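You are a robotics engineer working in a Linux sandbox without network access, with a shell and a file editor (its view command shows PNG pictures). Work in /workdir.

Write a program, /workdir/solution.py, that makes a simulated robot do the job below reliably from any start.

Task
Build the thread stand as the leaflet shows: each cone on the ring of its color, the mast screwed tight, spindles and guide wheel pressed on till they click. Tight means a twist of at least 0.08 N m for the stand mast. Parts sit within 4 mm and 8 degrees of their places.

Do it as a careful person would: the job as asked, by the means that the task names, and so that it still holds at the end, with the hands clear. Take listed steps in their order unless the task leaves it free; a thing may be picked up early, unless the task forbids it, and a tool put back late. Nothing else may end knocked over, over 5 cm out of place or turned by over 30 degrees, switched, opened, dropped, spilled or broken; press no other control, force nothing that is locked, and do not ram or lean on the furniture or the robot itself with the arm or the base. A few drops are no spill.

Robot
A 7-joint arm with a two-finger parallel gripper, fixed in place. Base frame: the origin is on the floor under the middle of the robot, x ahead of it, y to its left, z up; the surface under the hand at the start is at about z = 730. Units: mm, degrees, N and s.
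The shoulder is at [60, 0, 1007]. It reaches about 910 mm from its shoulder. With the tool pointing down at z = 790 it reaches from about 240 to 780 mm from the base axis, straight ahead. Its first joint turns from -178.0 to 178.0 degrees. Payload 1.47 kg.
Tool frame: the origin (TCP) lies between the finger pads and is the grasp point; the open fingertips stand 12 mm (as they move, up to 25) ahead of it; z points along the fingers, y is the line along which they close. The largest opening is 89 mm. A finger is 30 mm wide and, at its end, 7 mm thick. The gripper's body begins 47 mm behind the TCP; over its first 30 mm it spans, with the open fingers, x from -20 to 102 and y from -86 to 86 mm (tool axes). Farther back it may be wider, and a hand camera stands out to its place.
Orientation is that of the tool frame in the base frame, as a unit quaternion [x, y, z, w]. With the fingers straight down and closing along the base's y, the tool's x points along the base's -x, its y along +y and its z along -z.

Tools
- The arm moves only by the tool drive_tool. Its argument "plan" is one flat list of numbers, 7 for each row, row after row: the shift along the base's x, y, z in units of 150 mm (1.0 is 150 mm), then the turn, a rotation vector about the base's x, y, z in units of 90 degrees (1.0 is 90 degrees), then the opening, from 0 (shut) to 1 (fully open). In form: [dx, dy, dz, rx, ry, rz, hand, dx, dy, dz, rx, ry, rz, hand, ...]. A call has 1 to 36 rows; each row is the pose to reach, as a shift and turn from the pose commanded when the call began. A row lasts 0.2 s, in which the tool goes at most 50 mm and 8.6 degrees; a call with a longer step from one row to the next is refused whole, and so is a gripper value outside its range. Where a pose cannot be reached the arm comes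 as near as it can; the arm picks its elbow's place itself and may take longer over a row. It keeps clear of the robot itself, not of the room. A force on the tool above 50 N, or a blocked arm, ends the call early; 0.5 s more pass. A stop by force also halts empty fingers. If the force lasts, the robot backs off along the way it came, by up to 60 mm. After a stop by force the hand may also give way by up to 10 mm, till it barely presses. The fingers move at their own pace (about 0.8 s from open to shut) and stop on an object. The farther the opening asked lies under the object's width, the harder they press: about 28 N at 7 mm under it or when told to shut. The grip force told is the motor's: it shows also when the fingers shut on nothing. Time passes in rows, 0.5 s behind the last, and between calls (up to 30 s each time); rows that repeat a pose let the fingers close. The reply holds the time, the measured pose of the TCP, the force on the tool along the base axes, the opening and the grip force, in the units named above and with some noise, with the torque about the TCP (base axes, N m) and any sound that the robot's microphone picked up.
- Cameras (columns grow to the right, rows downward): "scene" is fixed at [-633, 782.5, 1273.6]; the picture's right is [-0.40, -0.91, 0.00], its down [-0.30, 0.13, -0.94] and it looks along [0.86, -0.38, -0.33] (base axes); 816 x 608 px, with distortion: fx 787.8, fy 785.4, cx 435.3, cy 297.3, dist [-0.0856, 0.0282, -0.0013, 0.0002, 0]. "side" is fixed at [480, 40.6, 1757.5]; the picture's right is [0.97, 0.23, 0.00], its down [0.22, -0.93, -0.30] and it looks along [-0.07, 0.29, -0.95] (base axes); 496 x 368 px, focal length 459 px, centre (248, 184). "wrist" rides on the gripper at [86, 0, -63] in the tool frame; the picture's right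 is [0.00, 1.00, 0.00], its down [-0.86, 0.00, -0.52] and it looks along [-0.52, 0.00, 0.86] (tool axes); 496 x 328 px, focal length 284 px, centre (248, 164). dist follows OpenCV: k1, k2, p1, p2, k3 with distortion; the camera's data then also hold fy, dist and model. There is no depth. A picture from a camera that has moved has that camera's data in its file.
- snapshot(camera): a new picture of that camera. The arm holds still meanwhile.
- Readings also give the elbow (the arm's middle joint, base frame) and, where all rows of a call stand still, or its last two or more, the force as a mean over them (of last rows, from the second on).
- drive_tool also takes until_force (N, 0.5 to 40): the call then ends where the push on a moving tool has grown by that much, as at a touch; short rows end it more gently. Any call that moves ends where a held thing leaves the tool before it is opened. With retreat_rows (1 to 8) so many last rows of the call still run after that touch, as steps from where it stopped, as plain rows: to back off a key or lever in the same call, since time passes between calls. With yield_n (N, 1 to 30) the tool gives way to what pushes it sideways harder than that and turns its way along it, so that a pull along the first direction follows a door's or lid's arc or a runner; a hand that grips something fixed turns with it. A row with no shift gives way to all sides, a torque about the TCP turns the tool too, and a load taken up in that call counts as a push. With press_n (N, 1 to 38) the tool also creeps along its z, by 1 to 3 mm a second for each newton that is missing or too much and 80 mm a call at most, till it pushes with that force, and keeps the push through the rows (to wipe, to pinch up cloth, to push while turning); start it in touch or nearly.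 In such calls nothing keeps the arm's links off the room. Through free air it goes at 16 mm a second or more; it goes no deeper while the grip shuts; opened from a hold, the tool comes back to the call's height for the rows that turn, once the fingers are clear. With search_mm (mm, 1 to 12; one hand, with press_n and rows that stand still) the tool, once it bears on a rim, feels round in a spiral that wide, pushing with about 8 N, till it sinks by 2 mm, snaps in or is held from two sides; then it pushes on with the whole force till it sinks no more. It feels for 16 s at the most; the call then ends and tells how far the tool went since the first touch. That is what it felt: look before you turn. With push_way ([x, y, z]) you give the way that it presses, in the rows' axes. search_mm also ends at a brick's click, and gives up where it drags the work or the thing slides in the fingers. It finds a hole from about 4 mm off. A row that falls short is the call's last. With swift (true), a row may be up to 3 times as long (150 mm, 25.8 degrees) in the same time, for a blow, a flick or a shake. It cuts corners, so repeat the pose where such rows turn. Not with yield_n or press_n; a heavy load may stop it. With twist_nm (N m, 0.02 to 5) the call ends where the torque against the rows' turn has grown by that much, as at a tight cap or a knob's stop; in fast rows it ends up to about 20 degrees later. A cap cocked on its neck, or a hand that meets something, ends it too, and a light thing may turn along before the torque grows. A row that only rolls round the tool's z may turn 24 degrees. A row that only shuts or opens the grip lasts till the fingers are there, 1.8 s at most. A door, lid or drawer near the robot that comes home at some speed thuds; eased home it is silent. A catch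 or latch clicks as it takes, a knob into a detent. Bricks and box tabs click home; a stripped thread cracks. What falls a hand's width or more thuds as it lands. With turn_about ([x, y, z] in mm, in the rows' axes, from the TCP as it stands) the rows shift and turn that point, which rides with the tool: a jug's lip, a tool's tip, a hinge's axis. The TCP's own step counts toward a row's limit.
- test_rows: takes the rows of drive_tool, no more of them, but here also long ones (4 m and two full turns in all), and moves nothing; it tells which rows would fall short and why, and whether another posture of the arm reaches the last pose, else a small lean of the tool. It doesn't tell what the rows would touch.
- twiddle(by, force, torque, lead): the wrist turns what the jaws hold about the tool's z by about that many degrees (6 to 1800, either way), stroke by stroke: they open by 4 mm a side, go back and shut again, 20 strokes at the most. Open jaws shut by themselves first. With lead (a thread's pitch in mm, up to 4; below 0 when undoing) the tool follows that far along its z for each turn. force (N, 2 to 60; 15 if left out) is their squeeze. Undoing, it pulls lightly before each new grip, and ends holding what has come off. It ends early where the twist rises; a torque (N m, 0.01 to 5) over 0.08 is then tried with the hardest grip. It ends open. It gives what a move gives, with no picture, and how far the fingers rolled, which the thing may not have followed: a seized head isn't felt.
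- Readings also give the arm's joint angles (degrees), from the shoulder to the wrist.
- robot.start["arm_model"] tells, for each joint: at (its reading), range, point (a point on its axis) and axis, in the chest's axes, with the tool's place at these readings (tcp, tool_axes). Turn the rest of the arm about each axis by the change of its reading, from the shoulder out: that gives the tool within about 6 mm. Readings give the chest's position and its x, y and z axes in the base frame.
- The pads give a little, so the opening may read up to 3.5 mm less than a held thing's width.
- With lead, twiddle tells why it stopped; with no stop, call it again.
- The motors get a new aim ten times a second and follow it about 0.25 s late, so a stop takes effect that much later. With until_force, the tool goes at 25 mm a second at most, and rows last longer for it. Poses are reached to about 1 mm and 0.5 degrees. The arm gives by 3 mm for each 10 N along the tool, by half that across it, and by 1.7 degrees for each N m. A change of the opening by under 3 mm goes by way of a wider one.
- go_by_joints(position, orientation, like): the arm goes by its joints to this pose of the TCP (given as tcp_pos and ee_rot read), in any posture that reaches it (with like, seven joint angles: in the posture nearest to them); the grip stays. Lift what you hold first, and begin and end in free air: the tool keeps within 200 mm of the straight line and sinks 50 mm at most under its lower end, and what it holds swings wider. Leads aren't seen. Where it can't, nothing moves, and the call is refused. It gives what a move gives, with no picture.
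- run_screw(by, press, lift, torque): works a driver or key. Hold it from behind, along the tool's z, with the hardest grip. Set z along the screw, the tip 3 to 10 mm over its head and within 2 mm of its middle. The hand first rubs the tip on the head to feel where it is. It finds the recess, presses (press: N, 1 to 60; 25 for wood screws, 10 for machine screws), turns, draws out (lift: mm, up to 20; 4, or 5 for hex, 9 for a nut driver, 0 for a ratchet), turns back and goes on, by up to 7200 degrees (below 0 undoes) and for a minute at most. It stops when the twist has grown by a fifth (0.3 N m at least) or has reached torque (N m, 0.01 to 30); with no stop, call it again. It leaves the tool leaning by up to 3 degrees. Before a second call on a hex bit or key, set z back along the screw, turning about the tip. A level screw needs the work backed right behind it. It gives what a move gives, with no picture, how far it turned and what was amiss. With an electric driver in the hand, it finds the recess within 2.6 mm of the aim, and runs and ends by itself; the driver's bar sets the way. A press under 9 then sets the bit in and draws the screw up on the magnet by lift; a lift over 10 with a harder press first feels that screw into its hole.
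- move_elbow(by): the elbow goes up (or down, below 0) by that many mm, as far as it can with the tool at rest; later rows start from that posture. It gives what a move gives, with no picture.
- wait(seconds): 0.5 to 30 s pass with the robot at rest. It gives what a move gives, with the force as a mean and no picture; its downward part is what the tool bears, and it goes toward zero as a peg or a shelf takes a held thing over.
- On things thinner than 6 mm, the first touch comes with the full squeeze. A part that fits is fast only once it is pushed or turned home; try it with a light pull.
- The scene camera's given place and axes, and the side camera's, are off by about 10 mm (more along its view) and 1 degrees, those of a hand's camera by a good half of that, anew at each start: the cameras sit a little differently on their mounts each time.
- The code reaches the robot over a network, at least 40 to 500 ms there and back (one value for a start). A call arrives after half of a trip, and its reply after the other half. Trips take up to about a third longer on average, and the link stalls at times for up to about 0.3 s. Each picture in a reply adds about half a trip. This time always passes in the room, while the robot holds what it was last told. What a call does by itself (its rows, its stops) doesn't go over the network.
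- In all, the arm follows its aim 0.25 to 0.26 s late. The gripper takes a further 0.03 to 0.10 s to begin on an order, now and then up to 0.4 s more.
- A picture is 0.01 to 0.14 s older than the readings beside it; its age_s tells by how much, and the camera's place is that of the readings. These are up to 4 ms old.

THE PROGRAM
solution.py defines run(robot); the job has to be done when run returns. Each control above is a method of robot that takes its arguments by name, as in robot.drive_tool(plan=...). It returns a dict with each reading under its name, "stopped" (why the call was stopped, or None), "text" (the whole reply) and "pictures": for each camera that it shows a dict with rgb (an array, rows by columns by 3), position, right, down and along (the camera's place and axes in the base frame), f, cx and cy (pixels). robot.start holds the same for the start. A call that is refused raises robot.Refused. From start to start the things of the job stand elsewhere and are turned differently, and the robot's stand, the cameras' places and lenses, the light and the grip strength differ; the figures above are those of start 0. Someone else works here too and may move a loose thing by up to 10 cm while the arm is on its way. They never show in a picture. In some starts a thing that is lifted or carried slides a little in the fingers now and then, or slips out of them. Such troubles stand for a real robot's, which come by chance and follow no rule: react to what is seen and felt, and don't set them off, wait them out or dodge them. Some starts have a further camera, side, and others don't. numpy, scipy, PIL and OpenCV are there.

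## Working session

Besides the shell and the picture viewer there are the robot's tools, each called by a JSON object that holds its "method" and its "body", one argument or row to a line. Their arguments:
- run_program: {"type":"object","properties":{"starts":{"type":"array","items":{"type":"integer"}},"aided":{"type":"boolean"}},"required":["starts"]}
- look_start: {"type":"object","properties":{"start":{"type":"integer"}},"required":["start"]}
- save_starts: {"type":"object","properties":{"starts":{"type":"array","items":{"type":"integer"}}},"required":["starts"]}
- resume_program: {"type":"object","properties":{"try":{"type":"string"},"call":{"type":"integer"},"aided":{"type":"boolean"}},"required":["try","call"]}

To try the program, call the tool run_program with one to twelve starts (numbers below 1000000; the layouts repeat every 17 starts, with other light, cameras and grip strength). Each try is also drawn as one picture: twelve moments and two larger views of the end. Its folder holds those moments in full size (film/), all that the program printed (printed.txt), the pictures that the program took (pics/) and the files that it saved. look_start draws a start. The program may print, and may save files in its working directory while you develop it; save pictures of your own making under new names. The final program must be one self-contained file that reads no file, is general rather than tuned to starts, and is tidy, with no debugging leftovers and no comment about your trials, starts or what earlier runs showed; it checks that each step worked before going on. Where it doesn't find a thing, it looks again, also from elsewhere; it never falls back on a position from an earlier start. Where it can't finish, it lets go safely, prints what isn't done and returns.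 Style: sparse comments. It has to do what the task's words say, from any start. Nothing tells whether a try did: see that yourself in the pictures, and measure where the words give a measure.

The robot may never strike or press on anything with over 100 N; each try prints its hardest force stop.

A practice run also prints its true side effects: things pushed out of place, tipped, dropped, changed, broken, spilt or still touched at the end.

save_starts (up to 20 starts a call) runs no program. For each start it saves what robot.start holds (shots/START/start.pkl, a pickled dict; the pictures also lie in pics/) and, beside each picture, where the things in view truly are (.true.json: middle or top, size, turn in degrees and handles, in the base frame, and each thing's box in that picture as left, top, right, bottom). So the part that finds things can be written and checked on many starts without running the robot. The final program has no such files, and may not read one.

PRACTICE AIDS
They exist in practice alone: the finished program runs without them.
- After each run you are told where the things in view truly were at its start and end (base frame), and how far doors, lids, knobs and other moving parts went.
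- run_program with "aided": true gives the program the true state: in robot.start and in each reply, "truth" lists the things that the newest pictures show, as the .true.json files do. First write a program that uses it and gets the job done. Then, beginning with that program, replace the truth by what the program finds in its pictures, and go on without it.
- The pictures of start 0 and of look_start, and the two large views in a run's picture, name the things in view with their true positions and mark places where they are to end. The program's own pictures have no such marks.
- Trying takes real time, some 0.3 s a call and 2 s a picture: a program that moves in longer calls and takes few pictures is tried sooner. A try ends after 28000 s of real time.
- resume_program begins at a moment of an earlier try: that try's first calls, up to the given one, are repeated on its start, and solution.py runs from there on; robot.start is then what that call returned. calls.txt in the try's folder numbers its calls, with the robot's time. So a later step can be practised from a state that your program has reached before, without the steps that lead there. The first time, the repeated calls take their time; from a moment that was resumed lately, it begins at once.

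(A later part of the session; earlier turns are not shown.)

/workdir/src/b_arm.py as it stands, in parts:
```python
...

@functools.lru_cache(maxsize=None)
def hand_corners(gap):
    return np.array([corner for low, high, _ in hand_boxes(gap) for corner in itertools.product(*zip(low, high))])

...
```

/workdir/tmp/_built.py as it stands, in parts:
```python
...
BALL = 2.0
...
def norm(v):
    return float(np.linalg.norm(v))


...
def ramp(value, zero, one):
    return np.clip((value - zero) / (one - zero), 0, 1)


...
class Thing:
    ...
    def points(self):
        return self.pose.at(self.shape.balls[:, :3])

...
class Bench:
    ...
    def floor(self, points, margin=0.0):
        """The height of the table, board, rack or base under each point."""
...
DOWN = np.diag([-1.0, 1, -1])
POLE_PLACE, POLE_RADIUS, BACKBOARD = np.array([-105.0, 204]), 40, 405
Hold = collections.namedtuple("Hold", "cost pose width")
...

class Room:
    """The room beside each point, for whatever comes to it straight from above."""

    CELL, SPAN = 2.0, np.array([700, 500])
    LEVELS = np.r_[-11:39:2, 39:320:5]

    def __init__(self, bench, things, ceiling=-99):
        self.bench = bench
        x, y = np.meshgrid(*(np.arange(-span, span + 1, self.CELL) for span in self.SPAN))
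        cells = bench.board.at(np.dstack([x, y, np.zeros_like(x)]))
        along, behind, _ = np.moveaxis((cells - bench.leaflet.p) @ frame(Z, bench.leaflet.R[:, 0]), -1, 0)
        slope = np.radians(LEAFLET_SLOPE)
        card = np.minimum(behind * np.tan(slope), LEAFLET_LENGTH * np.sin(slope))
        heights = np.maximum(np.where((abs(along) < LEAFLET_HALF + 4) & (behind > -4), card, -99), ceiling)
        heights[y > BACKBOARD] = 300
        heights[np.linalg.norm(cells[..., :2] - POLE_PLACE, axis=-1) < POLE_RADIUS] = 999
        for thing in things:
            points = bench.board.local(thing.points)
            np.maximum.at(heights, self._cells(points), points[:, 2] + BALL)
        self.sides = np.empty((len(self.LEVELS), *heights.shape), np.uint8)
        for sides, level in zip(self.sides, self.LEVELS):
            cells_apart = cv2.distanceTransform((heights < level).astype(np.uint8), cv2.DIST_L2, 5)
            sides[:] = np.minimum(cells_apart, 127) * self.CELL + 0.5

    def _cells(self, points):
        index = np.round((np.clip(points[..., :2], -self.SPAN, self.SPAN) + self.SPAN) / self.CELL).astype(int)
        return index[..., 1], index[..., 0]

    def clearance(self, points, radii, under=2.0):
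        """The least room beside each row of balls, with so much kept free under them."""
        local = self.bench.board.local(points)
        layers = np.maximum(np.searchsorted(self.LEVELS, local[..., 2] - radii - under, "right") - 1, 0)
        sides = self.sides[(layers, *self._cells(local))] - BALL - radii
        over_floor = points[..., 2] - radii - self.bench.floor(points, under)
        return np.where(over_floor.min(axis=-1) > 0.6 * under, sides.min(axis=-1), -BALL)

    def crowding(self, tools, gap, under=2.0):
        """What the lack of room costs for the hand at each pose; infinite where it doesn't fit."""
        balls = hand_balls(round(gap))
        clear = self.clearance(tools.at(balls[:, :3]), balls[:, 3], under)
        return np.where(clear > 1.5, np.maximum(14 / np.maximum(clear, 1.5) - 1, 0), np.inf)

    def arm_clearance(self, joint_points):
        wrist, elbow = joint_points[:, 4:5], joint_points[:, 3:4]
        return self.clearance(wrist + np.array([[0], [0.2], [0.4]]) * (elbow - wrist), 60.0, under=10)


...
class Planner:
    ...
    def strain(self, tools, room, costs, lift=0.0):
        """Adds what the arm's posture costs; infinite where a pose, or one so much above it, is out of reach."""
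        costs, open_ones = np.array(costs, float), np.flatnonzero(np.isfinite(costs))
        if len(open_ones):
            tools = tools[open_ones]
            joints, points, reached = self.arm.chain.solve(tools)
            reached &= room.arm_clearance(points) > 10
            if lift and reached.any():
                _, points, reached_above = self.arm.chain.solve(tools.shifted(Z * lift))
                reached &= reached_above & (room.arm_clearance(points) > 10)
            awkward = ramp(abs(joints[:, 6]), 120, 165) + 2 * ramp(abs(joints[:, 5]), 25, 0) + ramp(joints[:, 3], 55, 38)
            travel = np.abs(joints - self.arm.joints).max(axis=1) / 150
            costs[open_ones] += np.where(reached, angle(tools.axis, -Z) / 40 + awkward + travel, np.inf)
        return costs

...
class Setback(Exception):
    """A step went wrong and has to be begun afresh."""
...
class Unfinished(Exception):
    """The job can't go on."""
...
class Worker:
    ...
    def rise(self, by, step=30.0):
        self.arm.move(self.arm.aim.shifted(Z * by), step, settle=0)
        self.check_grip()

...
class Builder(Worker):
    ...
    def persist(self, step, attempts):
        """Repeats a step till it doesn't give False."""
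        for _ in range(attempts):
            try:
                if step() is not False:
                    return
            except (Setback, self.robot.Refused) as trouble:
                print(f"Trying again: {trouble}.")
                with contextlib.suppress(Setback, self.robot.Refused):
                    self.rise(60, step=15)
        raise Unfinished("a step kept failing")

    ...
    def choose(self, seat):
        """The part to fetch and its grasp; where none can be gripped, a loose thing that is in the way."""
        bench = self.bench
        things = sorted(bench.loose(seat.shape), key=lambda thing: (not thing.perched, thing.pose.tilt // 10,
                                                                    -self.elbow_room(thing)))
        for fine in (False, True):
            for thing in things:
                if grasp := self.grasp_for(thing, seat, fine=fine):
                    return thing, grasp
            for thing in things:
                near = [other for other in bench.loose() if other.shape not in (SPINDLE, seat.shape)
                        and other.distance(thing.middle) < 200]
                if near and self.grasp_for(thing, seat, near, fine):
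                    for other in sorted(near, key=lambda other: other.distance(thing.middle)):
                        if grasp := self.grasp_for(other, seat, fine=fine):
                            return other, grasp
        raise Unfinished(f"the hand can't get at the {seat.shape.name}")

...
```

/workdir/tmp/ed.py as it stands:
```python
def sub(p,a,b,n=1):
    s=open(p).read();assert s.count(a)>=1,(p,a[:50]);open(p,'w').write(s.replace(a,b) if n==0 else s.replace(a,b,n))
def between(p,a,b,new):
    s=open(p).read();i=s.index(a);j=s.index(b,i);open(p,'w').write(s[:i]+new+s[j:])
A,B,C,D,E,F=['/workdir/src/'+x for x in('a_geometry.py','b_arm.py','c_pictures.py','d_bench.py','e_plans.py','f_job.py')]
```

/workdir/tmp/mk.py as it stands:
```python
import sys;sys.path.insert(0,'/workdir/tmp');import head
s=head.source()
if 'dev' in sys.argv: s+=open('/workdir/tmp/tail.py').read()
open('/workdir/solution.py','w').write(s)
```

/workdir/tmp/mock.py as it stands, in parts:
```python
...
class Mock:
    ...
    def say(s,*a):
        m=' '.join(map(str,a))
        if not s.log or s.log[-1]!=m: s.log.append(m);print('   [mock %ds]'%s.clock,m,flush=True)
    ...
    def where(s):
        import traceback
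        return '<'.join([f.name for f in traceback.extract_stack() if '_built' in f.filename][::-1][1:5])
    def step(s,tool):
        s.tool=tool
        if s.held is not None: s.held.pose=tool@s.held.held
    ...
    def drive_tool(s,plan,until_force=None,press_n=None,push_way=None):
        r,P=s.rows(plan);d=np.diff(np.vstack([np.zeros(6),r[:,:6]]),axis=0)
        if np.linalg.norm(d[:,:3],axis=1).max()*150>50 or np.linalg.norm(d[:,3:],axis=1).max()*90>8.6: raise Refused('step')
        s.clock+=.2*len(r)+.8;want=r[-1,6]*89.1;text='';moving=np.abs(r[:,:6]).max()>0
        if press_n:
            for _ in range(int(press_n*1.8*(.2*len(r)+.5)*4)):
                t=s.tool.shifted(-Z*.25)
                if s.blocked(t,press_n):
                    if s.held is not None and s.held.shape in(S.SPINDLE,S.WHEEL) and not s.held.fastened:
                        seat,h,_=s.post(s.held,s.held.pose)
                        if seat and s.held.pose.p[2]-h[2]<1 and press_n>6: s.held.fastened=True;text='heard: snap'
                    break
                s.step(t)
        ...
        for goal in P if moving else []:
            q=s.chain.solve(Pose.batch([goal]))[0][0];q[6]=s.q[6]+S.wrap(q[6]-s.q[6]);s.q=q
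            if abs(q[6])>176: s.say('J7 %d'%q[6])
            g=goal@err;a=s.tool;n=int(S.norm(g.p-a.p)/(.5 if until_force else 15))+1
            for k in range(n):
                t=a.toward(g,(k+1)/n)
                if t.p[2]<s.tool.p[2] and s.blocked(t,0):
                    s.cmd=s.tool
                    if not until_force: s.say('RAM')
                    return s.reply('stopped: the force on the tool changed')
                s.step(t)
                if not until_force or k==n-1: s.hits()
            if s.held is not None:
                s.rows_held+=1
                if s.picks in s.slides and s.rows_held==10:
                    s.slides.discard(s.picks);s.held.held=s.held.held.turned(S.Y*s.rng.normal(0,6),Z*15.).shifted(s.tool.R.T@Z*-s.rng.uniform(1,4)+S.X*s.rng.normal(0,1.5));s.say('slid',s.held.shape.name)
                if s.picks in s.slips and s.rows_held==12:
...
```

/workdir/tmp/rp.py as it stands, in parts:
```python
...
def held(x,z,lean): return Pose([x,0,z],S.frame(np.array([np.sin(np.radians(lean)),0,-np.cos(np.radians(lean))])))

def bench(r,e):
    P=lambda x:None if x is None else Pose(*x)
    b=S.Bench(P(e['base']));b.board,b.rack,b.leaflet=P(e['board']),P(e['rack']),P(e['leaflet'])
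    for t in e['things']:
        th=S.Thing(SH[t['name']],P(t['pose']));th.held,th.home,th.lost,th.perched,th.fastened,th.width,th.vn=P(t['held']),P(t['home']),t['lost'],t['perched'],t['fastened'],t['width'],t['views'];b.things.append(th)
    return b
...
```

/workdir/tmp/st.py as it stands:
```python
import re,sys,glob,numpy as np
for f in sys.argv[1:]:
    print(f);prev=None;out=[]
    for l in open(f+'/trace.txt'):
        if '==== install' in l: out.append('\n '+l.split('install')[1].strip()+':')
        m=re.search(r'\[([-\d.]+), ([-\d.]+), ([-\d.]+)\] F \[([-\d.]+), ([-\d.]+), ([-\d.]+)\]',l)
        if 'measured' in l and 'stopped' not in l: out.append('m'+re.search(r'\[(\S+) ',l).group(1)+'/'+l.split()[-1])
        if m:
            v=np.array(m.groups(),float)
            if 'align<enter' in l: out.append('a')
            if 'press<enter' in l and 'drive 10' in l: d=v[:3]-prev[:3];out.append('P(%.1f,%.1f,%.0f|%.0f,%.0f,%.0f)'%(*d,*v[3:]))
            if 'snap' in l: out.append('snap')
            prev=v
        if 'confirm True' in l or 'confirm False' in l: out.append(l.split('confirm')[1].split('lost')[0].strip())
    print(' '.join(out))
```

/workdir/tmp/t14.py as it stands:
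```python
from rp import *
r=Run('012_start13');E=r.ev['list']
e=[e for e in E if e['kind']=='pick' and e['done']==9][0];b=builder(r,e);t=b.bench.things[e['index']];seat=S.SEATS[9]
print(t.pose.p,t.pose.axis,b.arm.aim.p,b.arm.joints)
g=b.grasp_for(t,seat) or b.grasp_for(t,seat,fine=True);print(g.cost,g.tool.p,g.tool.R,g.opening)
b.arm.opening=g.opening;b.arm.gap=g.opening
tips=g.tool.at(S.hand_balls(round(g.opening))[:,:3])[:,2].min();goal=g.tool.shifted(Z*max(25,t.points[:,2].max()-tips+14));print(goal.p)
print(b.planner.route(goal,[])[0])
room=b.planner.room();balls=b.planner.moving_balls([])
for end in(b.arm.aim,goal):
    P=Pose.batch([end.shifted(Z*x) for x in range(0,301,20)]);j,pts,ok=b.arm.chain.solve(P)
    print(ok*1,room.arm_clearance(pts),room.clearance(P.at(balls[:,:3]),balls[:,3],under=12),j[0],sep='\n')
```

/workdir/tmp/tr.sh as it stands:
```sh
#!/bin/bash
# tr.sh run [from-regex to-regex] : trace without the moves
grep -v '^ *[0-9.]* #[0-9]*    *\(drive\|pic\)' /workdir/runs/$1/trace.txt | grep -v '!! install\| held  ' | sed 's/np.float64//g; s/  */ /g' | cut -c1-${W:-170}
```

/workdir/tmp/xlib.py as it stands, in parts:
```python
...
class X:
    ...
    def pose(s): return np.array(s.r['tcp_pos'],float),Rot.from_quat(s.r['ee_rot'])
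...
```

View /tmp/o.jpg

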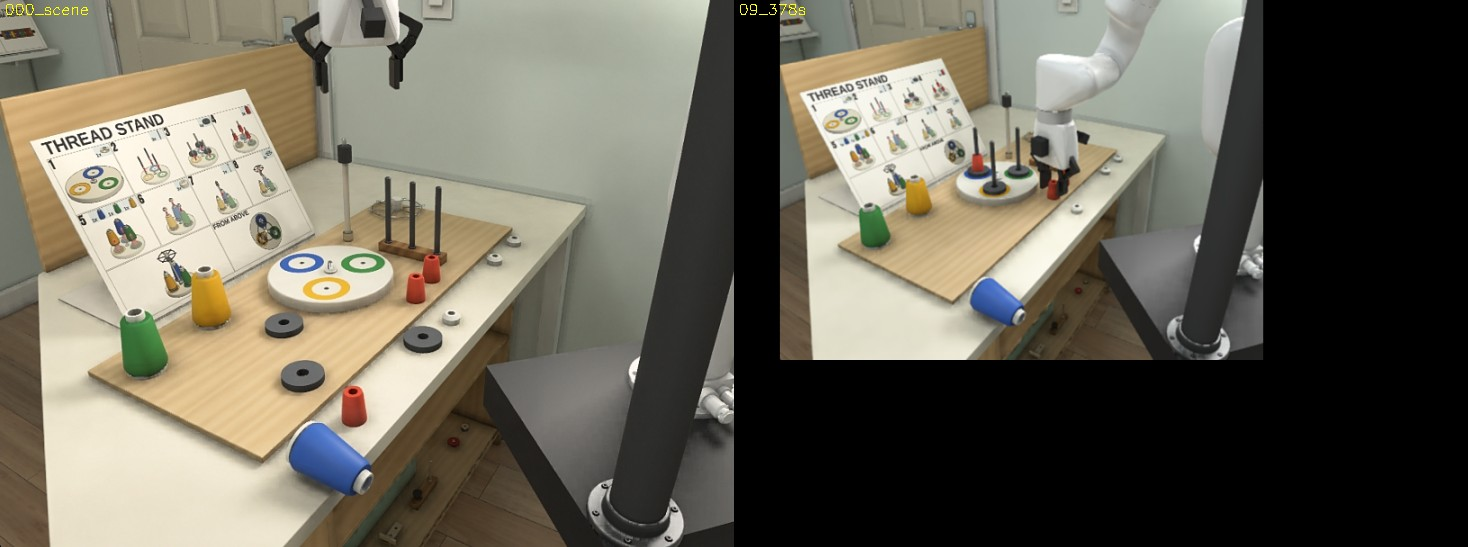

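```bash
cd /workdir/tmp; export OMP_NUM_THREADS=1 OPENBLAS_NUM_THREADS=1; grep -m1 "would meet the ro" ../runs/012_start13/trace.txt | cut -c150-600; python3 - <<'E'
from ed import *
sub(E,'''        heights[np.linalg.norm(cells[..., :2] - POLE_PLACE, axis=-1) < POLE_RADIUS] = 999
''','')
between(E,'    def clearance(self, points','    def crowding','''    def clearance(self, points, radii, under=2.0, pole=True):
        """The least room beside each row of balls, with so much kept free under them."""
        local = self.bench.board.local(points)
        layers = np.maximum(np.searchsorted(self.LEVELS, local[..., 2] - radii - under, "right") - 1, 0)
        sides = self.sides[(layers, *self._cells(local))] - BALL
        if pole:
            sides = np.minimum(sides, from_pole(points))
        over_floor = points[..., 2] - radii - self.bench.floor(points, under)
        return np.where(over_floor.min(axis=-1) > 0.6 * under, (sides - radii).min(axis=-1), -BALL)

''')
between(E,'    def arm_clearance(','\n\n@functools','''    def arm_clearance(self, joint_points):
        """The room beside the forearm; the robot itself steers it past its own pole."""
        return self.clearance(forearm(joint_points), FOREARM_RADIUS, under=10, pole=False)
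''')
sub(E,'''class Room:''','''def from_pole(points):
    return np.hypot(points[..., 0] - POLE_PLACE[0], points[..., 1] - POLE_PLACE[1]) - POLE_RADIUS


def forearm(joint_points):
    wrist, elbow = joint_points[:, 4:5], joint_points[:, 3:4]
    return wrist + np.array([[0], [0.2], [0.4]]) * (elbow - wrist)


class Room:''')
sub(E,'POLE_PLACE, POLE_RADIUS, BACKBOARD = np.array([-105.0, 204]), 40, 405','POLE_PLACE, POLE_RADIUS, FOREARM_RADIUS, BACKBOARD = (-105.0, 204.0), 40.0, 60.0, 405.0')
sub(E,'''            reached &= room.arm_clearance(points) > 10
            if lift''','''            beside_pole = from_pole(forearm(points)).min(axis=1) - FOREARM_RADIUS
            reached &= (room.arm_clearance(points) > 10) & (beside_pole > 0)
            if lift''')
sub(E,'''            travel = np.abs(joints''','''            awkward += 3 * ramp(beside_pole, 50, 0)
            travel = np.abs(joints''')
sub(F,'''                    self.rise(60, step=15)
        raise''','''                    if self.arm.aim.p[2] < self.bench.base.p[2] + 300:
                        self.rise(60, step=15)
        raise''')
E
python3 t14.py;  grep -n 'install 9' -A 14 ../runs/012_start3/trace.txt | sed 's/np.float64//g; s/  */ /g' | cut -c1-200 | head; W=150 ./tr.sh 012_start3 | head -40
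```

```text
the arm can: row 5 (row 5: the arm would meet the robot's body; short by 11.0 mm and 0.0 degrees)"]
[ 62.5 462.3 759.4] [-0.7 -0.6 -0.1] [ 12.8 411.9 867.2] [ 51.4 -11.3  51.8 147.3 -21.9  30.9  79.7]
13.17499945176501 [ 16.4 422.2 760. ] [[ 0.7  0.7  0.3]
 [ 0.6 -0.8  0.3]
 [ 0.4 -0.  -0.9]] 64.78536455060929
[ 16.4 422.2 821.5]
17.698740171755873
[1 1 1 1 1 1 1 1 1 1 1 1 1 1 1 1]
[192. 192. 192. 192. 192. 192. 192. 192. 192. 192. 192. 192. 192. 192. 192. 192.]
[17.7 17.7 17.7 17.7 17.7 17.7 17.7 17.7 17.7 17.7 17.7 17.7 17.7 17.7 17.7 17.7]
[103.1  -6.7   0.  146.  -36.4  35.1  90.3]
[1 1 1 1 1 1 1 1 1 1 1 1 1 1 1 1]
[192. 192. 192. 192. 192. 192. 192. 192. 192. 192. 192. 192. 192. 192. 192. 192.]
[27.7 27.7 27.7 27.7 27.7 27.7 27.7 27.7 27.7 27.7 27.7 27.7 27.7 27.7 27.7 27.7]
[100.8   2.    0.  144.8 -44.9  28.6  98.9]
446: 631.1 #401 ==== install 9 blue cone
447- 631.1 #401 !! choose Unfinished the hand can't get at the blue cone
448- 631.1 #401 !! install Unfinished the hand can't get at the blue cone
449- 641.2 #402 drive 4 follow<move<rise<rise_to [420.9, 424.1, 1066.8] F [0.7, -0.3, 0.3] gap 41.3 J3 3 J7 36 
450- 641.2 #402 cpu 339.324858248
 23.2 #13 calibrated [-9.1 -0.3 9.8] [-0.37 0.02 -4.64] base [477.8 407.4 761.0] tilt 0.0@0 yaw 50.1
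 49.2 #40 identify ['blue cone', 'gold cone', 'green cone', 'cone holder', 'felt pad', 'mast', 'spindle', 'guide wheel', 'retainer'] {} False [('spind
 105.2 #67 identify ['blue cone', 'gold cone', 'green cone', 'cone holder', 'felt pad', 'mast', 'spindle', 'guide wheel', 'retainer'] {'fallen': True}
 149.2 #74 calibrated [0. 0. 9.6] [-0.34 0.12 0.31] base [477.6 407.2 761.0] tilt 0.0@0 yaw 45.1
 149.2 #74 base [477.6 407.2 761.0] tilt 0.0@0 yaw 45.1 board [468.2 389.9 741.0] tilt 0.0@-52 yaw -39.9 leaflet [590.8 526.1 735.0] tilt 60.0@-127
 149.2 #74 thing blue cone [417.2 715.2 759.4] tilt 98.0@51 mid [443.6 747.9 753.5] score 0.51
 149.2 #74 thing cone holder [268.0 461.8 741.0] tilt 0.0@128 mid [268. 461.8 761. ] score 0.47
 149.2 #74 thing cone holder [171.4 453.9 741.0] tilt 0.0@-169 mid [171.4 453.9 761. ] score 0.44
 149.2 #74 thing felt pad [349.2 482.4 741.0] tilt 0.0@118 mid [349.2 482.4 746. ] score 0.44
 149.2 #74 thing felt pad [284.8 536.3 741.0] tilt 0.0@147 mid [284.8 536.3 746. ] score 0.40
 149.2 #74 thing spindle [581.7 298.4 744.0] tilt 0.0@-48 mid [581.7 298.4 810.5] score 0.45
 149.2 #74 thing gold cone [171.1 548.7 741.0] tilt 0.0@160 mid [171.1 548.7 783.5] score 0.41
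 149.2 #74 thing green cone [265.2 667.1 741.0] tilt 0.0@-158 mid [265.2 667.1 783.5] score 0.43
 149.2 #74 ==== install 0 spindle
 152.3 #77 inspected spindle [571.9 289.1 744.0] tilt 0.0@-21 mid [571.9 289.1 810.5]
 162.7 #84 picked spindle cost 0.6 width 9.4 gap 10.1 tool tilt 0 [0.8 0.0 123.4] lean -0.2
 165.9 #87 measured [0.4 0.9 123.2] lean -0.4
 182.4 #102 confirm True lift 1.0 lost False
 182.4 #102 installed True
 182.4 #102 ==== install 1 spindle
 210.1 #129 identify ['spindle'] {'fallen': True} True [('spindle', '[537.5 255.3 744.0] tilt 0.0@-109', np.float32(0.66))]
 242.6 #132 inspected spindle [503.4 221.1 744.0] tilt 0.0@-54 mid [503.4 221.1 810.5]
 245.2 #133 ==== install 1 spindle
 245.2 #133 LOST cone holder [268.0 461.8 741.0] tilt 0.0@128
 245.2 #133 LOST cone holder [171.4 453.9 741.0] tilt 0.0@-169
 245.2 #133 LOST felt pad [349.2 482.4 741.0] tilt 0.0@118
 245.2 #133 LOST felt pad [284.8 536.3 741.0] tilt 0.0@147
 245.2 #133 LOST gold cone [171.1 548.7 741.0] tilt 0.0@160
 254.1 #139 identify ['cone holder'] {} True [('cone holder', '[218.9 608.9 741.0] tilt 0.0@-139', 0.79)]
 264.8 #145 identify ['cone holder'] {} True [('cone holder', '[218.9 608.9 741.0] tilt 0.0@-139', 0.79)]
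 274.2 #151 identify ['felt pad'] {} True [('felt pad', '[296.5 553.0 741.0] tilt 0.0@57', 0.67)]
 285.6 #157 identify ['felt pad'] {} True [('felt pad', '[296.5 553.0 741.0] tilt 0.0@57', 0.67)]
 295.8 #163 identify ['gold cone'] {} True [('gold cone', '[165.1 557.3 741.0] tilt 0.0@-44', 0.76)]
 300.8 #166 inspected spindle [537.3 255.0 744.0] tilt 0.0@-134 mid [537.3 255. 810.5]
 310.2 #171 picked spindle cost 0.6 width 9.4 gap 10.2 tool tilt 0 [-0.3 0.0 123.2] lean 0.2
 313.0 #174 measured [-0.4 1.1 123.2] lean 0.3
 323.4 #183 measured [-0.5 0.9 122.8] lean 0.4
 333.0 #189 confirm True lift -0.5 lost False
 333.0 #189 installed True
 333.0 #189 ==== install 2 spindle
```

```bash
cd /workdir/tmp; export OMP_NUM_THREADS=1 OPENBLAS_NUM_THREADS=1; python3 - <<'E'
from ed import *
sub(F,'''        raise Unfinished(f"the hand can't get at the {seat.shape.name}")''','''        for thing in things:
            thing.lost = not thing.perched
        raise Setback(f"the hand can't get at the {seat.shape.name}")''')
sub(F,'''        for _ in range(attempts):
            try:
                if step() is not False:
                    return
            except (Setback, self.robot.Refused) as trouble:
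                print(f"Trying again: {trouble}.")
''','''        reason = "the part kept coming to rest short of its place"
        for _ in range(attempts):
            try:
                if step() is not False:
                    return
            except (Setback, self.robot.Refused) as trouble:
                reason = str(trouble)
                print(f"Trying again: {reason}.")
''')
sub(F,'raise Unfinished("a step kept failing")','raise Unfinished(reason)')
sub('/workdir/tmp/mock.py',"s.say('RAM')","s.say('RAM',s.where(),s.held and s.held.shape.name,s.held and s.held.pose.p.round(1))")
sub('/workdir/tmp/mock.py',"moving=np.abs(r[:,:6]).max()>0\n","moving=np.abs(r[:,:6]).max()>0 and not press_n\n")
E
python3 mk.py dev 2>/dev/null || (cd ..; python3 tmp/mk.py dev); (timeout 550 python3 mock.py 2 > /tmp/m1.txt 2>&1 &  timeout 550 python3 mock.py 13 > /tmp/m2.txt 2>&1; wait); cat /tmp/m1.txt /tmp/m2.txt
```

```text
--- layout 2
=== layout 2 seated 17 in order True sim 617s calls 261 pics 73 real 154s
--- layout 13
=== layout 13 seated 17 in order True sim 610s calls 271 pics 70 real 143s
```

{"method": "run_program", "body": {
  "starts": [30,20,22,25]
}}

```text
start 30: the program ran to its end; ended at 686 s after 392 calls; force stops 0; side effects: none; picture: runs/013_start30/film.png
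truly, at the start (base frame, mm): felt pad middle [252.0, 274.0, 735.0], turned -106.0 degrees; cone holder middle [118.0, 397.0, 750.0], turned 4.0 degrees; gold thread cone middle [365.0, 557.0, 783.0], turned -119.0 degrees; cone retainer middle [296.0, 218.0, 737.0], turned -11.0 degrees; felt pad middle [195.0, 446.0, 746.0], turned 118.0 degrees; cone holder middle [353.0, 255.0, 761.0], turned -57.0 degrees; green thread cone middle [265.0, 640.0, 783.0], turned -45.0 degrees; cone retainer middle [460.0, 82.0, 737.0], turned -126.0 degrees; felt pad middle [320.0, 457.0, 746.0], turned -45.0 degrees; cone holder middle [409.0, 213.0, 761.0], turned 24.0 degrees; blue thread cone middle [29.0, 435.0, 753.0], turned -43.0 degrees; cone retainer middle [523.0, 18.0, 737.0], turned 170.0 degrees; cone spindle middle [536.0, 253.0, 810.0], turned -45.0 degrees; cone spindle middle [502.0, 219.0, 810.0], turned -45.0 degrees; cone spindle middle [468.0, 185.0, 810.0], turned -45.0 degrees; stand mast middle [598.0, 315.0, 836.0], turned -45.0 degrees
truly, at the end (base frame, mm): felt pad middle [386.0, 386.0, 766.0], turned -136.0 degrees; cone holder middle [484.0, 412.0, 791.0], turned 19.0 degrees; gold thread cone middle [386.0, 388.0, 813.0], turned -97.0 degrees; cone retainer middle [483.0, 412.0, 863.0], turned -9.0 degrees; felt pad middle [457.0, 315.0, 766.0], turned 88.0 degrees; cone holder middle [386.0, 386.0, 791.0], turned -39.0 degrees; green thread cone middle [457.0, 317.0, 813.0], turned -87.0 degrees; cone retainer middle [386.0, 387.0, 863.0], turned -81.0 degrees; felt pad middle [484.0, 412.0, 766.0], turned -74.0 degrees; cone holder middle [457.0, 316.0, 791.0], turned 90.0 degrees; blue thread cone middle [484.0, 411.0, 813.0], turned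 7.0 degrees; cone retainer middle [457.0, 316.0, 863.0], turned 170.0 degrees; cone spindle middle [483.0, 412.0, 815.0], turned -15.0 degrees; cone spindle middle [386.0, 386.0, 815.0], turned 3.0 degrees; cone spindle middle [457.0, 315.0, 815.0], turned -60.0 degrees; stand mast middle [442.0, 371.0, 861.0], turned -11.0 degrees

start 20: the program ran to its end; ended at 989 s after 480 calls; force stops 0; side effects: none; picture: runs/013_start20/film.png
truly, at the start (base frame, mm): felt pad middle [306.0, 319.0, 742.0], turned 4.0 degrees; cone holder middle [219.0, 608.0, 761.0], turned 9.0 degrees; gold thread cone middle [165.0, 556.0, 783.0], turned 133.0 degrees; cone retainer middle [620.0, 299.0, 748.0], turned 137.0 degrees; felt pad middle [296.0, 552.0, 746.0], turned -45.0 degrees; cone holder middle [176.0, 480.0, 761.0], turned -119.0 degrees; green thread cone middle [269.0, 666.0, 783.0], turned 129.0 degrees; cone retainer middle [378.0, 266.0, 748.0], turned -67.0 degrees; felt pad middle [356.0, 493.0, 746.0], turned -45.0 degrees; cone holder middle [273.0, 479.0, 761.0], turned 92.0 degrees; blue thread cone middle [441.0, 743.0, 753.0], turned -61.0 degrees; cone retainer middle [680.0, 367.0, 748.0], turned 133.0 degrees; cone spindle middle [571.0, 288.0, 810.0], turned -45.0 degrees; cone spindle middle [537.0, 254.0, 810.0], turned -45.0 degrees; cone spindle middle [504.0, 221.0, 810.0], turned -45.0 degrees; stand mast middle [633.0, 350.0, 836.0], turned -45.0 degrees
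truly, at the end (base frame, mm): felt pad middle [422.0, 422.0, 766.0], turned 8.0 degrees; cone holder middle [422.0, 422.0, 791.0], turned -70.0 degrees; gold thread cone middle [423.0, 423.0, 813.0], turned 85.0 degrees; cone retainer middle [492.0, 350.0, 863.0], turned 152.0 degrees; felt pad middle [492.0, 350.0, 766.0], turned -90.0 degrees; cone holder middle [493.0, 350.0, 791.0], turned -133.0 degrees; green thread cone middle [493.0, 352.0, 813.0], turned 125.0 degrees; cone retainer middle [519.0, 447.0, 863.0], turned -81.0 degrees; felt pad middle [519.0, 448.0, 766.0], turned -52.0 degrees; cone holder middle [518.0, 448.0, 791.0], turned 41.0 degrees; blue thread cone middle [519.0, 449.0, 813.0], turned -37.0 degrees; cone retainer middle [422.0, 422.0, 863.0], turned 178.0 degrees; cone spindle middle [519.0, 447.0, 815.0], turned -11.0 degrees; cone spindle middle [422.0, 422.0, 815.0], turned 0.0 degrees; cone spindle middle [492.0, 350.0, 815.0], turned -33.0 degrees; stand mast middle [478.0, 406.0, 861.0], turned -56.0 degrees

start 22: the program ran to its end; ended at 847 s after 465 calls; force stops 0; side effects: none; picture: runs/013_start22/film.png
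truly, at the start (base frame, mm): felt pad middle [670.0, 359.0, 742.0], turned 94.0 degrees; cone holder middle [484.0, 202.0, 761.0], turned -34.0 degrees; gold thread cone middle [574.0, 259.0, 783.0], turned -1.0 degrees; cone retainer middle [318.0, -150.0, 737.0], turned -159.0 degrees; felt pad middle [353.0, 374.0, 746.0], turned 168.0 degrees; cone holder middle [393.0, 301.0, 761.0], turned -157.0 degrees; green thread cone middle [539.0, 335.0, 783.0], turned 82.0 degrees; cone retainer middle [663.0, -196.0, 744.0], turned -134.0 degrees; felt pad middle [343.0, 217.0, 743.0], turned 35.0 degrees; cone holder middle [317.0, -42.0, 743.0], turned -93.0 degrees; blue thread cone middle [286.0, 127.0, 753.0], turned 106.0 degrees; cone retainer middle [533.0, -160.0, 748.0], turned 135.0 degrees; cone spindle middle [508.0, -100.0, 810.0], turned -90.0 degrees; cone spindle middle [460.0, -100.0, 810.0], turned -90.0 degrees; cone spindle middle [412.0, -100.0, 810.0], turned -90.0 degrees; stand mast middle [595.0, -100.0, 836.0], turned -90.0 degrees
truly, at the end (base frame, mm): felt pad middle [583.0, 50.0, 766.0], turned 22.0 degrees; cone holder middle [496.0, 0.0, 791.0], turned -98.0 degrees; gold thread cone middle [496.0, 100.0, 813.0], turned 8.0 degrees; cone retainer middle [495.0, 100.0, 863.0], turned -2.0 degrees; felt pad middle [496.0, 101.0, 766.0], turned 126.0 degrees; cone holder middle [583.0, 50.0, 791.0], turned -172.0 degrees; green thread cone middle [496.0, 0.0, 813.0], turned 7.0 degrees; cone retainer middle [496.0, 0.0, 863.0], turned -97.0 degrees; felt pad middle [496.0, 0.0, 766.0], turned -55.0 degrees; cone holder middle [496.0, 101.0, 791.0], turned 73.0 degrees; blue thread cone middle [582.0, 52.0, 813.0], turned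 52.0 degrees; cone retainer middle [582.0, 50.0, 863.0], turned 175.0 degrees; cone spindle middle [583.0, 50.0, 815.0], turned -122.0 degrees; cone spindle middle [496.0, 100.0, 815.0], turned -16.0 degrees; cone spindle middle [496.0, 0.0, 815.0], turned -28.0 degrees; stand mast middle [525.0, 50.0, 861.0], turned -59.0 degrees

start 25: the program ran to its end; ended at 862 s after 439 calls; force stops 0; side effects: none; picture: runs/013_start25/film.png
truly, at the start (base frame, mm): felt pad middle [185.0, 385.0, 746.0], turned -70.0 degrees; cone holder middle [88.0, 543.0, 761.0], turned 41.0 degrees; gold thread cone middle [100.0, 432.0, 772.0], turned -64.0 degrees; cone retainer middle [489.0, 123.0, 748.0], turned -127.0 degrees; felt pad middle [162.0, 596.0, 746.0], turned -176.0 degrees; cone holder middle [228.0, 296.0, 750.0], turned 93.0 degrees; green thread cone middle [358.0, 760.0, 753.0], turned 122.0 degrees; cone retainer middle [438.0, 95.0, 737.0], turned -147.0 degrees; felt pad middle [262.0, 352.0, 746.0], turned -46.0 degrees; cone holder middle [278.0, 237.0, 743.0], turned 143.0 degrees; blue thread cone middle [277.0, 617.0, 783.0], turned -152.0 degrees; cone retainer middle [520.0, 43.0, 744.0], turned 55.0 degrees; cone spindle middle [501.0, 288.0, 810.0], turned -45.0 degrees; cone spindle middle [467.0, 254.0, 810.0], turned -45.0 degrees; cone spindle middle [433.0, 221.0, 810.0], turned -45.0 degrees; stand mast middle [562.0, 350.0, 836.0], turned -45.0 degrees
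truly, at the end (base frame, mm): felt pad middle [350.0, 422.0, 766.0], turned 167.0 degrees; cone holder middle [447.0, 448.0, 791.0], turned 24.0 degrees; gold thread cone middle [350.0, 423.0, 813.0], turned -128.0 degrees; cone retainer middle [447.0, 448.0, 863.0], turned -100.0 degrees; felt pad middle [447.0, 448.0, 766.0], turned 155.0 degrees; cone holder middle [422.0, 351.0, 791.0], turned 80.0 degrees; green thread cone middle [421.0, 353.0, 813.0], turned -116.0 degrees; cone retainer middle [421.0, 351.0, 863.0], turned -117.0 degrees; felt pad middle [422.0, 351.0, 766.0], turned -91.0 degrees; cone holder middle [351.0, 422.0, 791.0], turned 157.0 degrees; blue thread cone middle [447.0, 449.0, 813.0], turned -168.0 degrees; cone retainer middle [351.0, 421.0, 863.0], turned 102.0 degrees; cone spindle middle [448.0, 448.0, 815.0], turned -6.0 degrees; cone spindle middle [351.0, 422.0, 815.0], turned -70.0 degrees; cone spindle middle [422.0, 351.0, 815.0], turned -62.0 degrees; stand mast middle [407.0, 407.0, 861.0], turned -15.0 degrees
Trying again: the retainer slipped out of the fingers.
```

```bash
cd /workdir; python3 tmp/st.py runs/013_start* | cut -c1-260; for s in 30 20 22 25; do echo == $s; W=160 tmp/tr.sh 013_start$s | grep -i '!!\|LOST \|RELOC\|SET DOWN\|cpu\|calibrated\|identify\|TEST\|REFUSED\|twidd\|go_by' | grep -v 'lost False'; done
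```

```text
runs/013_start20

 0 spindle: m-0.3/0.6 a a snap True lift 0.5 
 1 spindle: m-2.2/0.7 a m-3.4/1.3 a a a a m-4.1/1.7 snap True lift 0.0 
 2 spindle: m-1.2/0.9 a a a a m-1.7/1.1 a m-2.1/1.4 a snap True lift 0.0 
 3 felt pad: m-0.2/-0.0 True lift 0.5 
 4 felt pad: m-1.1/0.3 True lift 0.5 
 5 felt pad: m-0.7/-0.1 a True lift -0.5 
 6 cone holder: m-0.3/0.1 a a True lift 0.0 
 7 cone holder: m0.6/-0.2 a a a True lift -1.0 
 8 cone holder: m-1.1/0.1 a a a a True lift -1.5 
 9 blue cone: m15.1/-134.7 
 9 blue cone: m49.9/-57.3 m50.4/-58.1 True lift -0.3 
 10 green cone: m-1.0/1.0 True lift -2.0 
 11 gold cone: m-0.6/1.3 True lift -1.5 
 12 retainer: m-0.6/-0.2 a a a True lift -1.0 
 13 retainer: m13.8/-30.0 a a True lift -0.5 
 14 retainer: m0.2/-0.1 
 14 retainer: m9.7/-0.6 a a a a True lift -1.5 
 15 mast: m-1.0/0.4 a a a m-1.2/0.4 a a a a a a a True lift 0.0 
 16 guide wheel: m-5.6/16.4 a snap True lift 1.0
runs/013_start22

 0 spindle: m2.6/-1.2 a a m0.4/-0.0 a a a a a m-1.6/1.0 a a a a a a a a m-2.8/1.7 a snap True lift -1.0 
 1 spindle: m1.0/-2.2 a a a a a a a a a a snap True lift -0.5 
 2 spindle: m2.3/-1.9 a a a m2.1/-1.8 a a a a a snap True lift -0.5 
 3 felt pad: m-2.3/16.4 True lift -1.5 
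 4 felt pad: m1.0/-0.6 True lift 2.0 
 5 felt pad: m1.3/-0.3 True lift 0.5 
 6 cone holder: m-0.2/0.5 a a a a a a True lift -1.5 
 7 cone holder: m0.6/0.4 a a a a a True lift -0.5 
 8 cone holder: m-8.6/90.6 a a True lift -1.1 
 9 blue cone: m6.1/-50.7 m6.2/-50.8 a True lift -0.5 
 10 green cone: m-1.1/1.1 True lift 0.0 
 11 gold cone: m-0.6/0.8 True lift 0.0 
 12 retainer: m0.4/0.8 a a True lift 0.0 
 13 retainer: m14.5/-44.0 True lift 0.0 
 14 retainer: m-0.9/-132.4 
 14 retainer: m17.9/-89.7 a a a a a True lift 0.0 
 15 mast: m0.3/-0.1 m-0.3/0.1 a a a True lift 0.0 
 16 guide wheel: m0.9/0.4 a snap True lift -1.5
runs/013_start25

 0 spindle: m0.2/-0.2 snap True lift 0.0 
 1 spindle: m-0.0/-0.6 a a a snap True lift -0.5 
 2 spindle: m0.7/-0.4 a a a a snap True lift 0.0 
 3 felt pad: m0.0/0.3 a a True lift 0.5 
 4 felt pad: m-0.3/0.1 True lift 0.5 
 5 felt pad: m-0.3/-0.1 True lift 1.0 
 6 cone holder: m0.2/-0.4 a a a True lift -2.0 
 7 cone holder: m0.4/-0.4 True lift -1.0 
 8 cone holder: m28.0/-93.7 a a a a True lift -1.5 
 9 blue cone: m-0.4/0.6 True lift 0.0 
 10 green cone: m38.1/-119.5 
 10 green cone: m50.5/-60.6 True lift -2.0 
 11 gold cone: m-0.2/0.4 m-0.3/0.4 True lift -0.1 
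 12 retainer: 
 12 retainer: m0.1/0.6 True lift 0.5 
 13 retainer: m-0.2/0.3 a a a a True lift -0.5 
 14 retainer: m-9.7/2.8 a True lift -1.0 
 15 mast: m0.5/-0.0 a True lift 0.0 
 16 guide wheel: m0.1/-0.4 snap True lift -1.0
runs/013_start30

 0 spindle: m0.1/0.2 a a a a a a a snap True lift -0.5 
 1 spindle: m-1.1/0.4 a a a snap True lift -1.5 
 2 spindle: m-0.2/0.4 a snap True lift -1.0 
 3 felt pad: m0.2/0.1 True lift -2.0 
 4 felt pad: m0.2/0.3 a True lift -1.5 
 5 felt pad: m-1.2/0.1 a True lift 1.0 
 6 cone holder: m-1.1/-0.4 a True lift -2.0 
 7 cone holder: m-0.4/-0.3 True lift 0.0 
 8 cone holder: m-0.3/-0.0 a True lift -1.0 
 9 blue cone: m54.6/-73.7 a a True lift 0.9 
 10 green cone: m-1.3/0.8 a True lift -2.0 
 11 gold cone: m-0.6/0.8 True lift -2.0 
 12 retainer: m-0.8/-0.2 a a a a a a a True lift -1.0 
 13 retainer: m-0.2/0.4 a a True lift -2.0 
 14 retainer: m-0.8/0.8 a a a True lift -1.5 
 15 mast: m-1.3/0.3 True lift -0.5 
 16 guide wheel: m0.0/1.0 a a snap True lift -2.0
== 30
 22.2 #13 calibrated [-0.4 3.4 -1.2] [ 0.03 -0.6 0.03] base [442.4 371.4 761.0] tilt 0.0@0 yaw 44.9
 24.9 #14 go_by 0 unwind<travel<look<survey [446.5, 340.8, 1036.9] F [-0.1, 0.3, 0.2] gap 0.0 J3 0 J7 116 
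 50.4 #41 calibrated [-0.5 3.5 -1.3] [ 0.03 -0.6 -0.1 ] base [442.4 371.5 761.0] tilt 0.0@0 yaw 45.0
 50.4 #41 identify ['blue cone', 'gold cone', 'green cone', 'cone holder', 'felt pad', 'mast', 'spindle', 'guide wheel', 'retainer'] {} True [('retainer', '[296
 90.7 #47 calibrated [-0.6 3.7 -1.3] [ 0.02 -0.57 -0.11] base [442.4 371.6 761.0] tilt 0.0@0 yaw 45.0
 354.3 #225 go_by 0 unwind<travel<pick<fetch [0.0, 408.9, 1026.3] F [0.3, -0.9, 0.6] gap 64.4 J3 3 J7 77 
 612.1 #367 twidd 0 {'by': 1440, 'force': 15, 'torque': 0.15, 'lead': (1.25)} twiddle<screw<deliver<install [442.0, 371.1, 943.0] F [0.2, 0.4, 0.3] gap 37.8 J3 
 654.2 #368 twidd 0 {'by': 1440, 'force': 15, 'torque': 0.15, 'lead': (1.25)} twiddle<screw<deliver<install [441.2, 372.1, 942.2] F [0.5, 0.2, -0.5] gap 37.8 J3
 685.6 #392 cpu 102.232285562
== 20
 3.4 #1 go_by 0 unwind<travel<look<find_base [427.8, 39.0, 1103.4] F [1.0, -1.4, -0.9] gap 88.7 J3 -1 J7 -173 
 29.4 #14 calibrated [ 2.8 -3. -6.6] [-0.12 0.28 -0.15] base [478.3 406.8 761.0] tilt 0.0@0 yaw 45.3
 66.2 #41 calibrated [ 3.4 -3.7 -6.8] [-0.11 0.16 0.13] base [478.2 406.8 761.0] tilt 0.0@0 yaw 45.0
 66.2 #41 identify ['blue cone', 'gold cone', 'green cone', 'cone holder', 'felt pad', 'mast', 'spindle', 'guide wheel', 'retainer'] {} True [('retainer', '[379
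 109.9 #48 calibrated [ 3.8 -3.7 -6.8] [-0.07 0.15 0.15] base [478.2 406.7 761.0] tilt 0.0@0 yaw 45.0
 517.3 #274 SET DOWN blue cone [315.1 463.8 770.7] tilt 97.9@-105
 760.3 #403 SET DOWN mast [166.9 539.3 741.1] tilt 0.4@114
 908.3 #457 twidd 0 {'by': 1440, 'force': 15, 'torque': 0.15, 'lead': (1.25)} twiddle<screw<deliver<install [477.5, 406.1, 943.3] F [0.3, -0.3, 0.9] gap 37.8 J3
 953.2 #458 twidd 0 {'by': 1440, 'force': 15, 'torque': 0.15, 'lead': (1.25)} twiddle<screw<deliver<install [477.4, 406.2, 941.9] F [0.0, -0.1, 0.1] gap 37.8 J3
 988.9 #480 cpu 123.752395941
== 22
 22.3 #13 calibrated [-0.1 0.4 5.6] [-0.18 0.03 0.02] base [523.9 50.4 761.0] tilt 0.0@0 yaw -0.1
 48.0 #40 calibrated [-0.6 1.7 6.1] [-0.25 0.3 -0.08] base [523.9 50.4 761.0] tilt 0.0@0 yaw 0.0
 48.0 #40 identify ['blue cone', 'gold cone', 'green cone', 'cone holder', 'felt pad', 'mast', 'spindle', 'guide wheel', 'retainer'] {} True [('retainer', '[656
 89.3 #47 calibrated [-0.8 1.7 6.1] [-0.28 0.29 -0.08] base [523.9 50.5 761.0] tilt 0.0@0 yaw 0.0
 433.7 #277 go_by 0 unwind<travel<pick<fetch [239.4, 173.5, 1043.0] F [-0.1, -0.2, -0.4] gap 71.2 J3 3 J7 81 
 646.7 #396 SET DOWN retainer [403.7 371.6 755.3] tilt 92.4@-135
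 663.1 #401 go_by 0 unwind<travel<pick<fetch [389.7, 356.0, 1026.0] F [0.1, 0.7, -0.1] gap 44.8 J3 48 J7 1 
 782.6 #442 twidd 0 {'by': 1440, 'force': 15, 'torque': 0.15, 'lead': (1.25)} twiddle<screw<deliver<install [525.1, 50.3, 941.8] F [0.3, -1.2, 0.4] gap 37.8 J3 
 817.8 #443 twidd 0 {'by': 1440, 'force': 15, 'torque': 0.15, 'lead': (1.25)} twiddle<screw<deliver<install [525.1, 50.1, 940.1] F [1.9, 0.1, -0.1] gap 37.8 J3 
 847.4 #465 cpu 147.466960363
== 25
 23.5 #13 calibrated [-2. 0.8 -3.6] [ 0.37 -0.06 0.16] base [406.3 407.3 761.0] tilt 0.0@0 yaw 45.0
 52.9 #40 calibrated [-1.8 0.8 -3.7] [ 0.42 -0.05 0.13] base [406.3 407.3 761.0] tilt 0.0@0 yaw 45.0
 52.9 #40 identify ['blue cone', 'gold cone', 'green cone', 'cone holder', 'felt pad', 'mast', 'spindle', 'guide wheel', 'retainer'] {} True [('retainer', '[523
 95.0 #47 calibrated [-1.7 1.2 -3.6] [ 0.43 -0.01 0.13] base [406.2 407.3 761.0] tilt 0.0@0 yaw 45.0
 269.5 #155 go_by 0 unwind<travel<deliver<install [177.9, 380.0, 1036.7] F [0.2, 0.1, -0.1] gap 54.0 J3 0 J7 -107 
 467.9 #263 SET DOWN green cone [254.1 461.9 769.9] tilt 98.0@-119
 491.5 #275 go_by 0 unwind<travel<deliver<install [220.0, 403.2, 1035.2] F [0.6, 0.2, -0.2] gap 46.5 J3 1 J7 19 
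 585.1 #330 LOST retainer [470.1 396.2 907.0] tilt 0.4@-48
 593.8 #336 identify ['retainer'] {} True [('retainer', '[503.9 230.8 741.0] tilt 0.0@83', 0.69)]
 667.8 #384 go_by 0 unwind<travel<pick<fetch [476.5, -4.4, 1028.7] F [-0.6, -0.5, -0.5] gap 44.5 J3 0 J7 -98 
 778.0 #417 twidd 0 {'by': 1440, 'force': 15, 'torque': 0.15, 'lead': (1.25)} twiddle<screw<deliver<install [406.5, 406.5, 942.9] F [-0.3, 0.7, 0.5] gap 37.6 J3
 829.6 #418 twidd 0 {'by': 1440, 'force': 15, 'torque': 0.15, 'lead': (1.25)} twiddle<screw<deliver<install [406.5, 406.6, 942.0] F [0.3, 0.9, 0.3] gap 37.6 J3 
 861.5 #439 cpu 120.84425480899999
```

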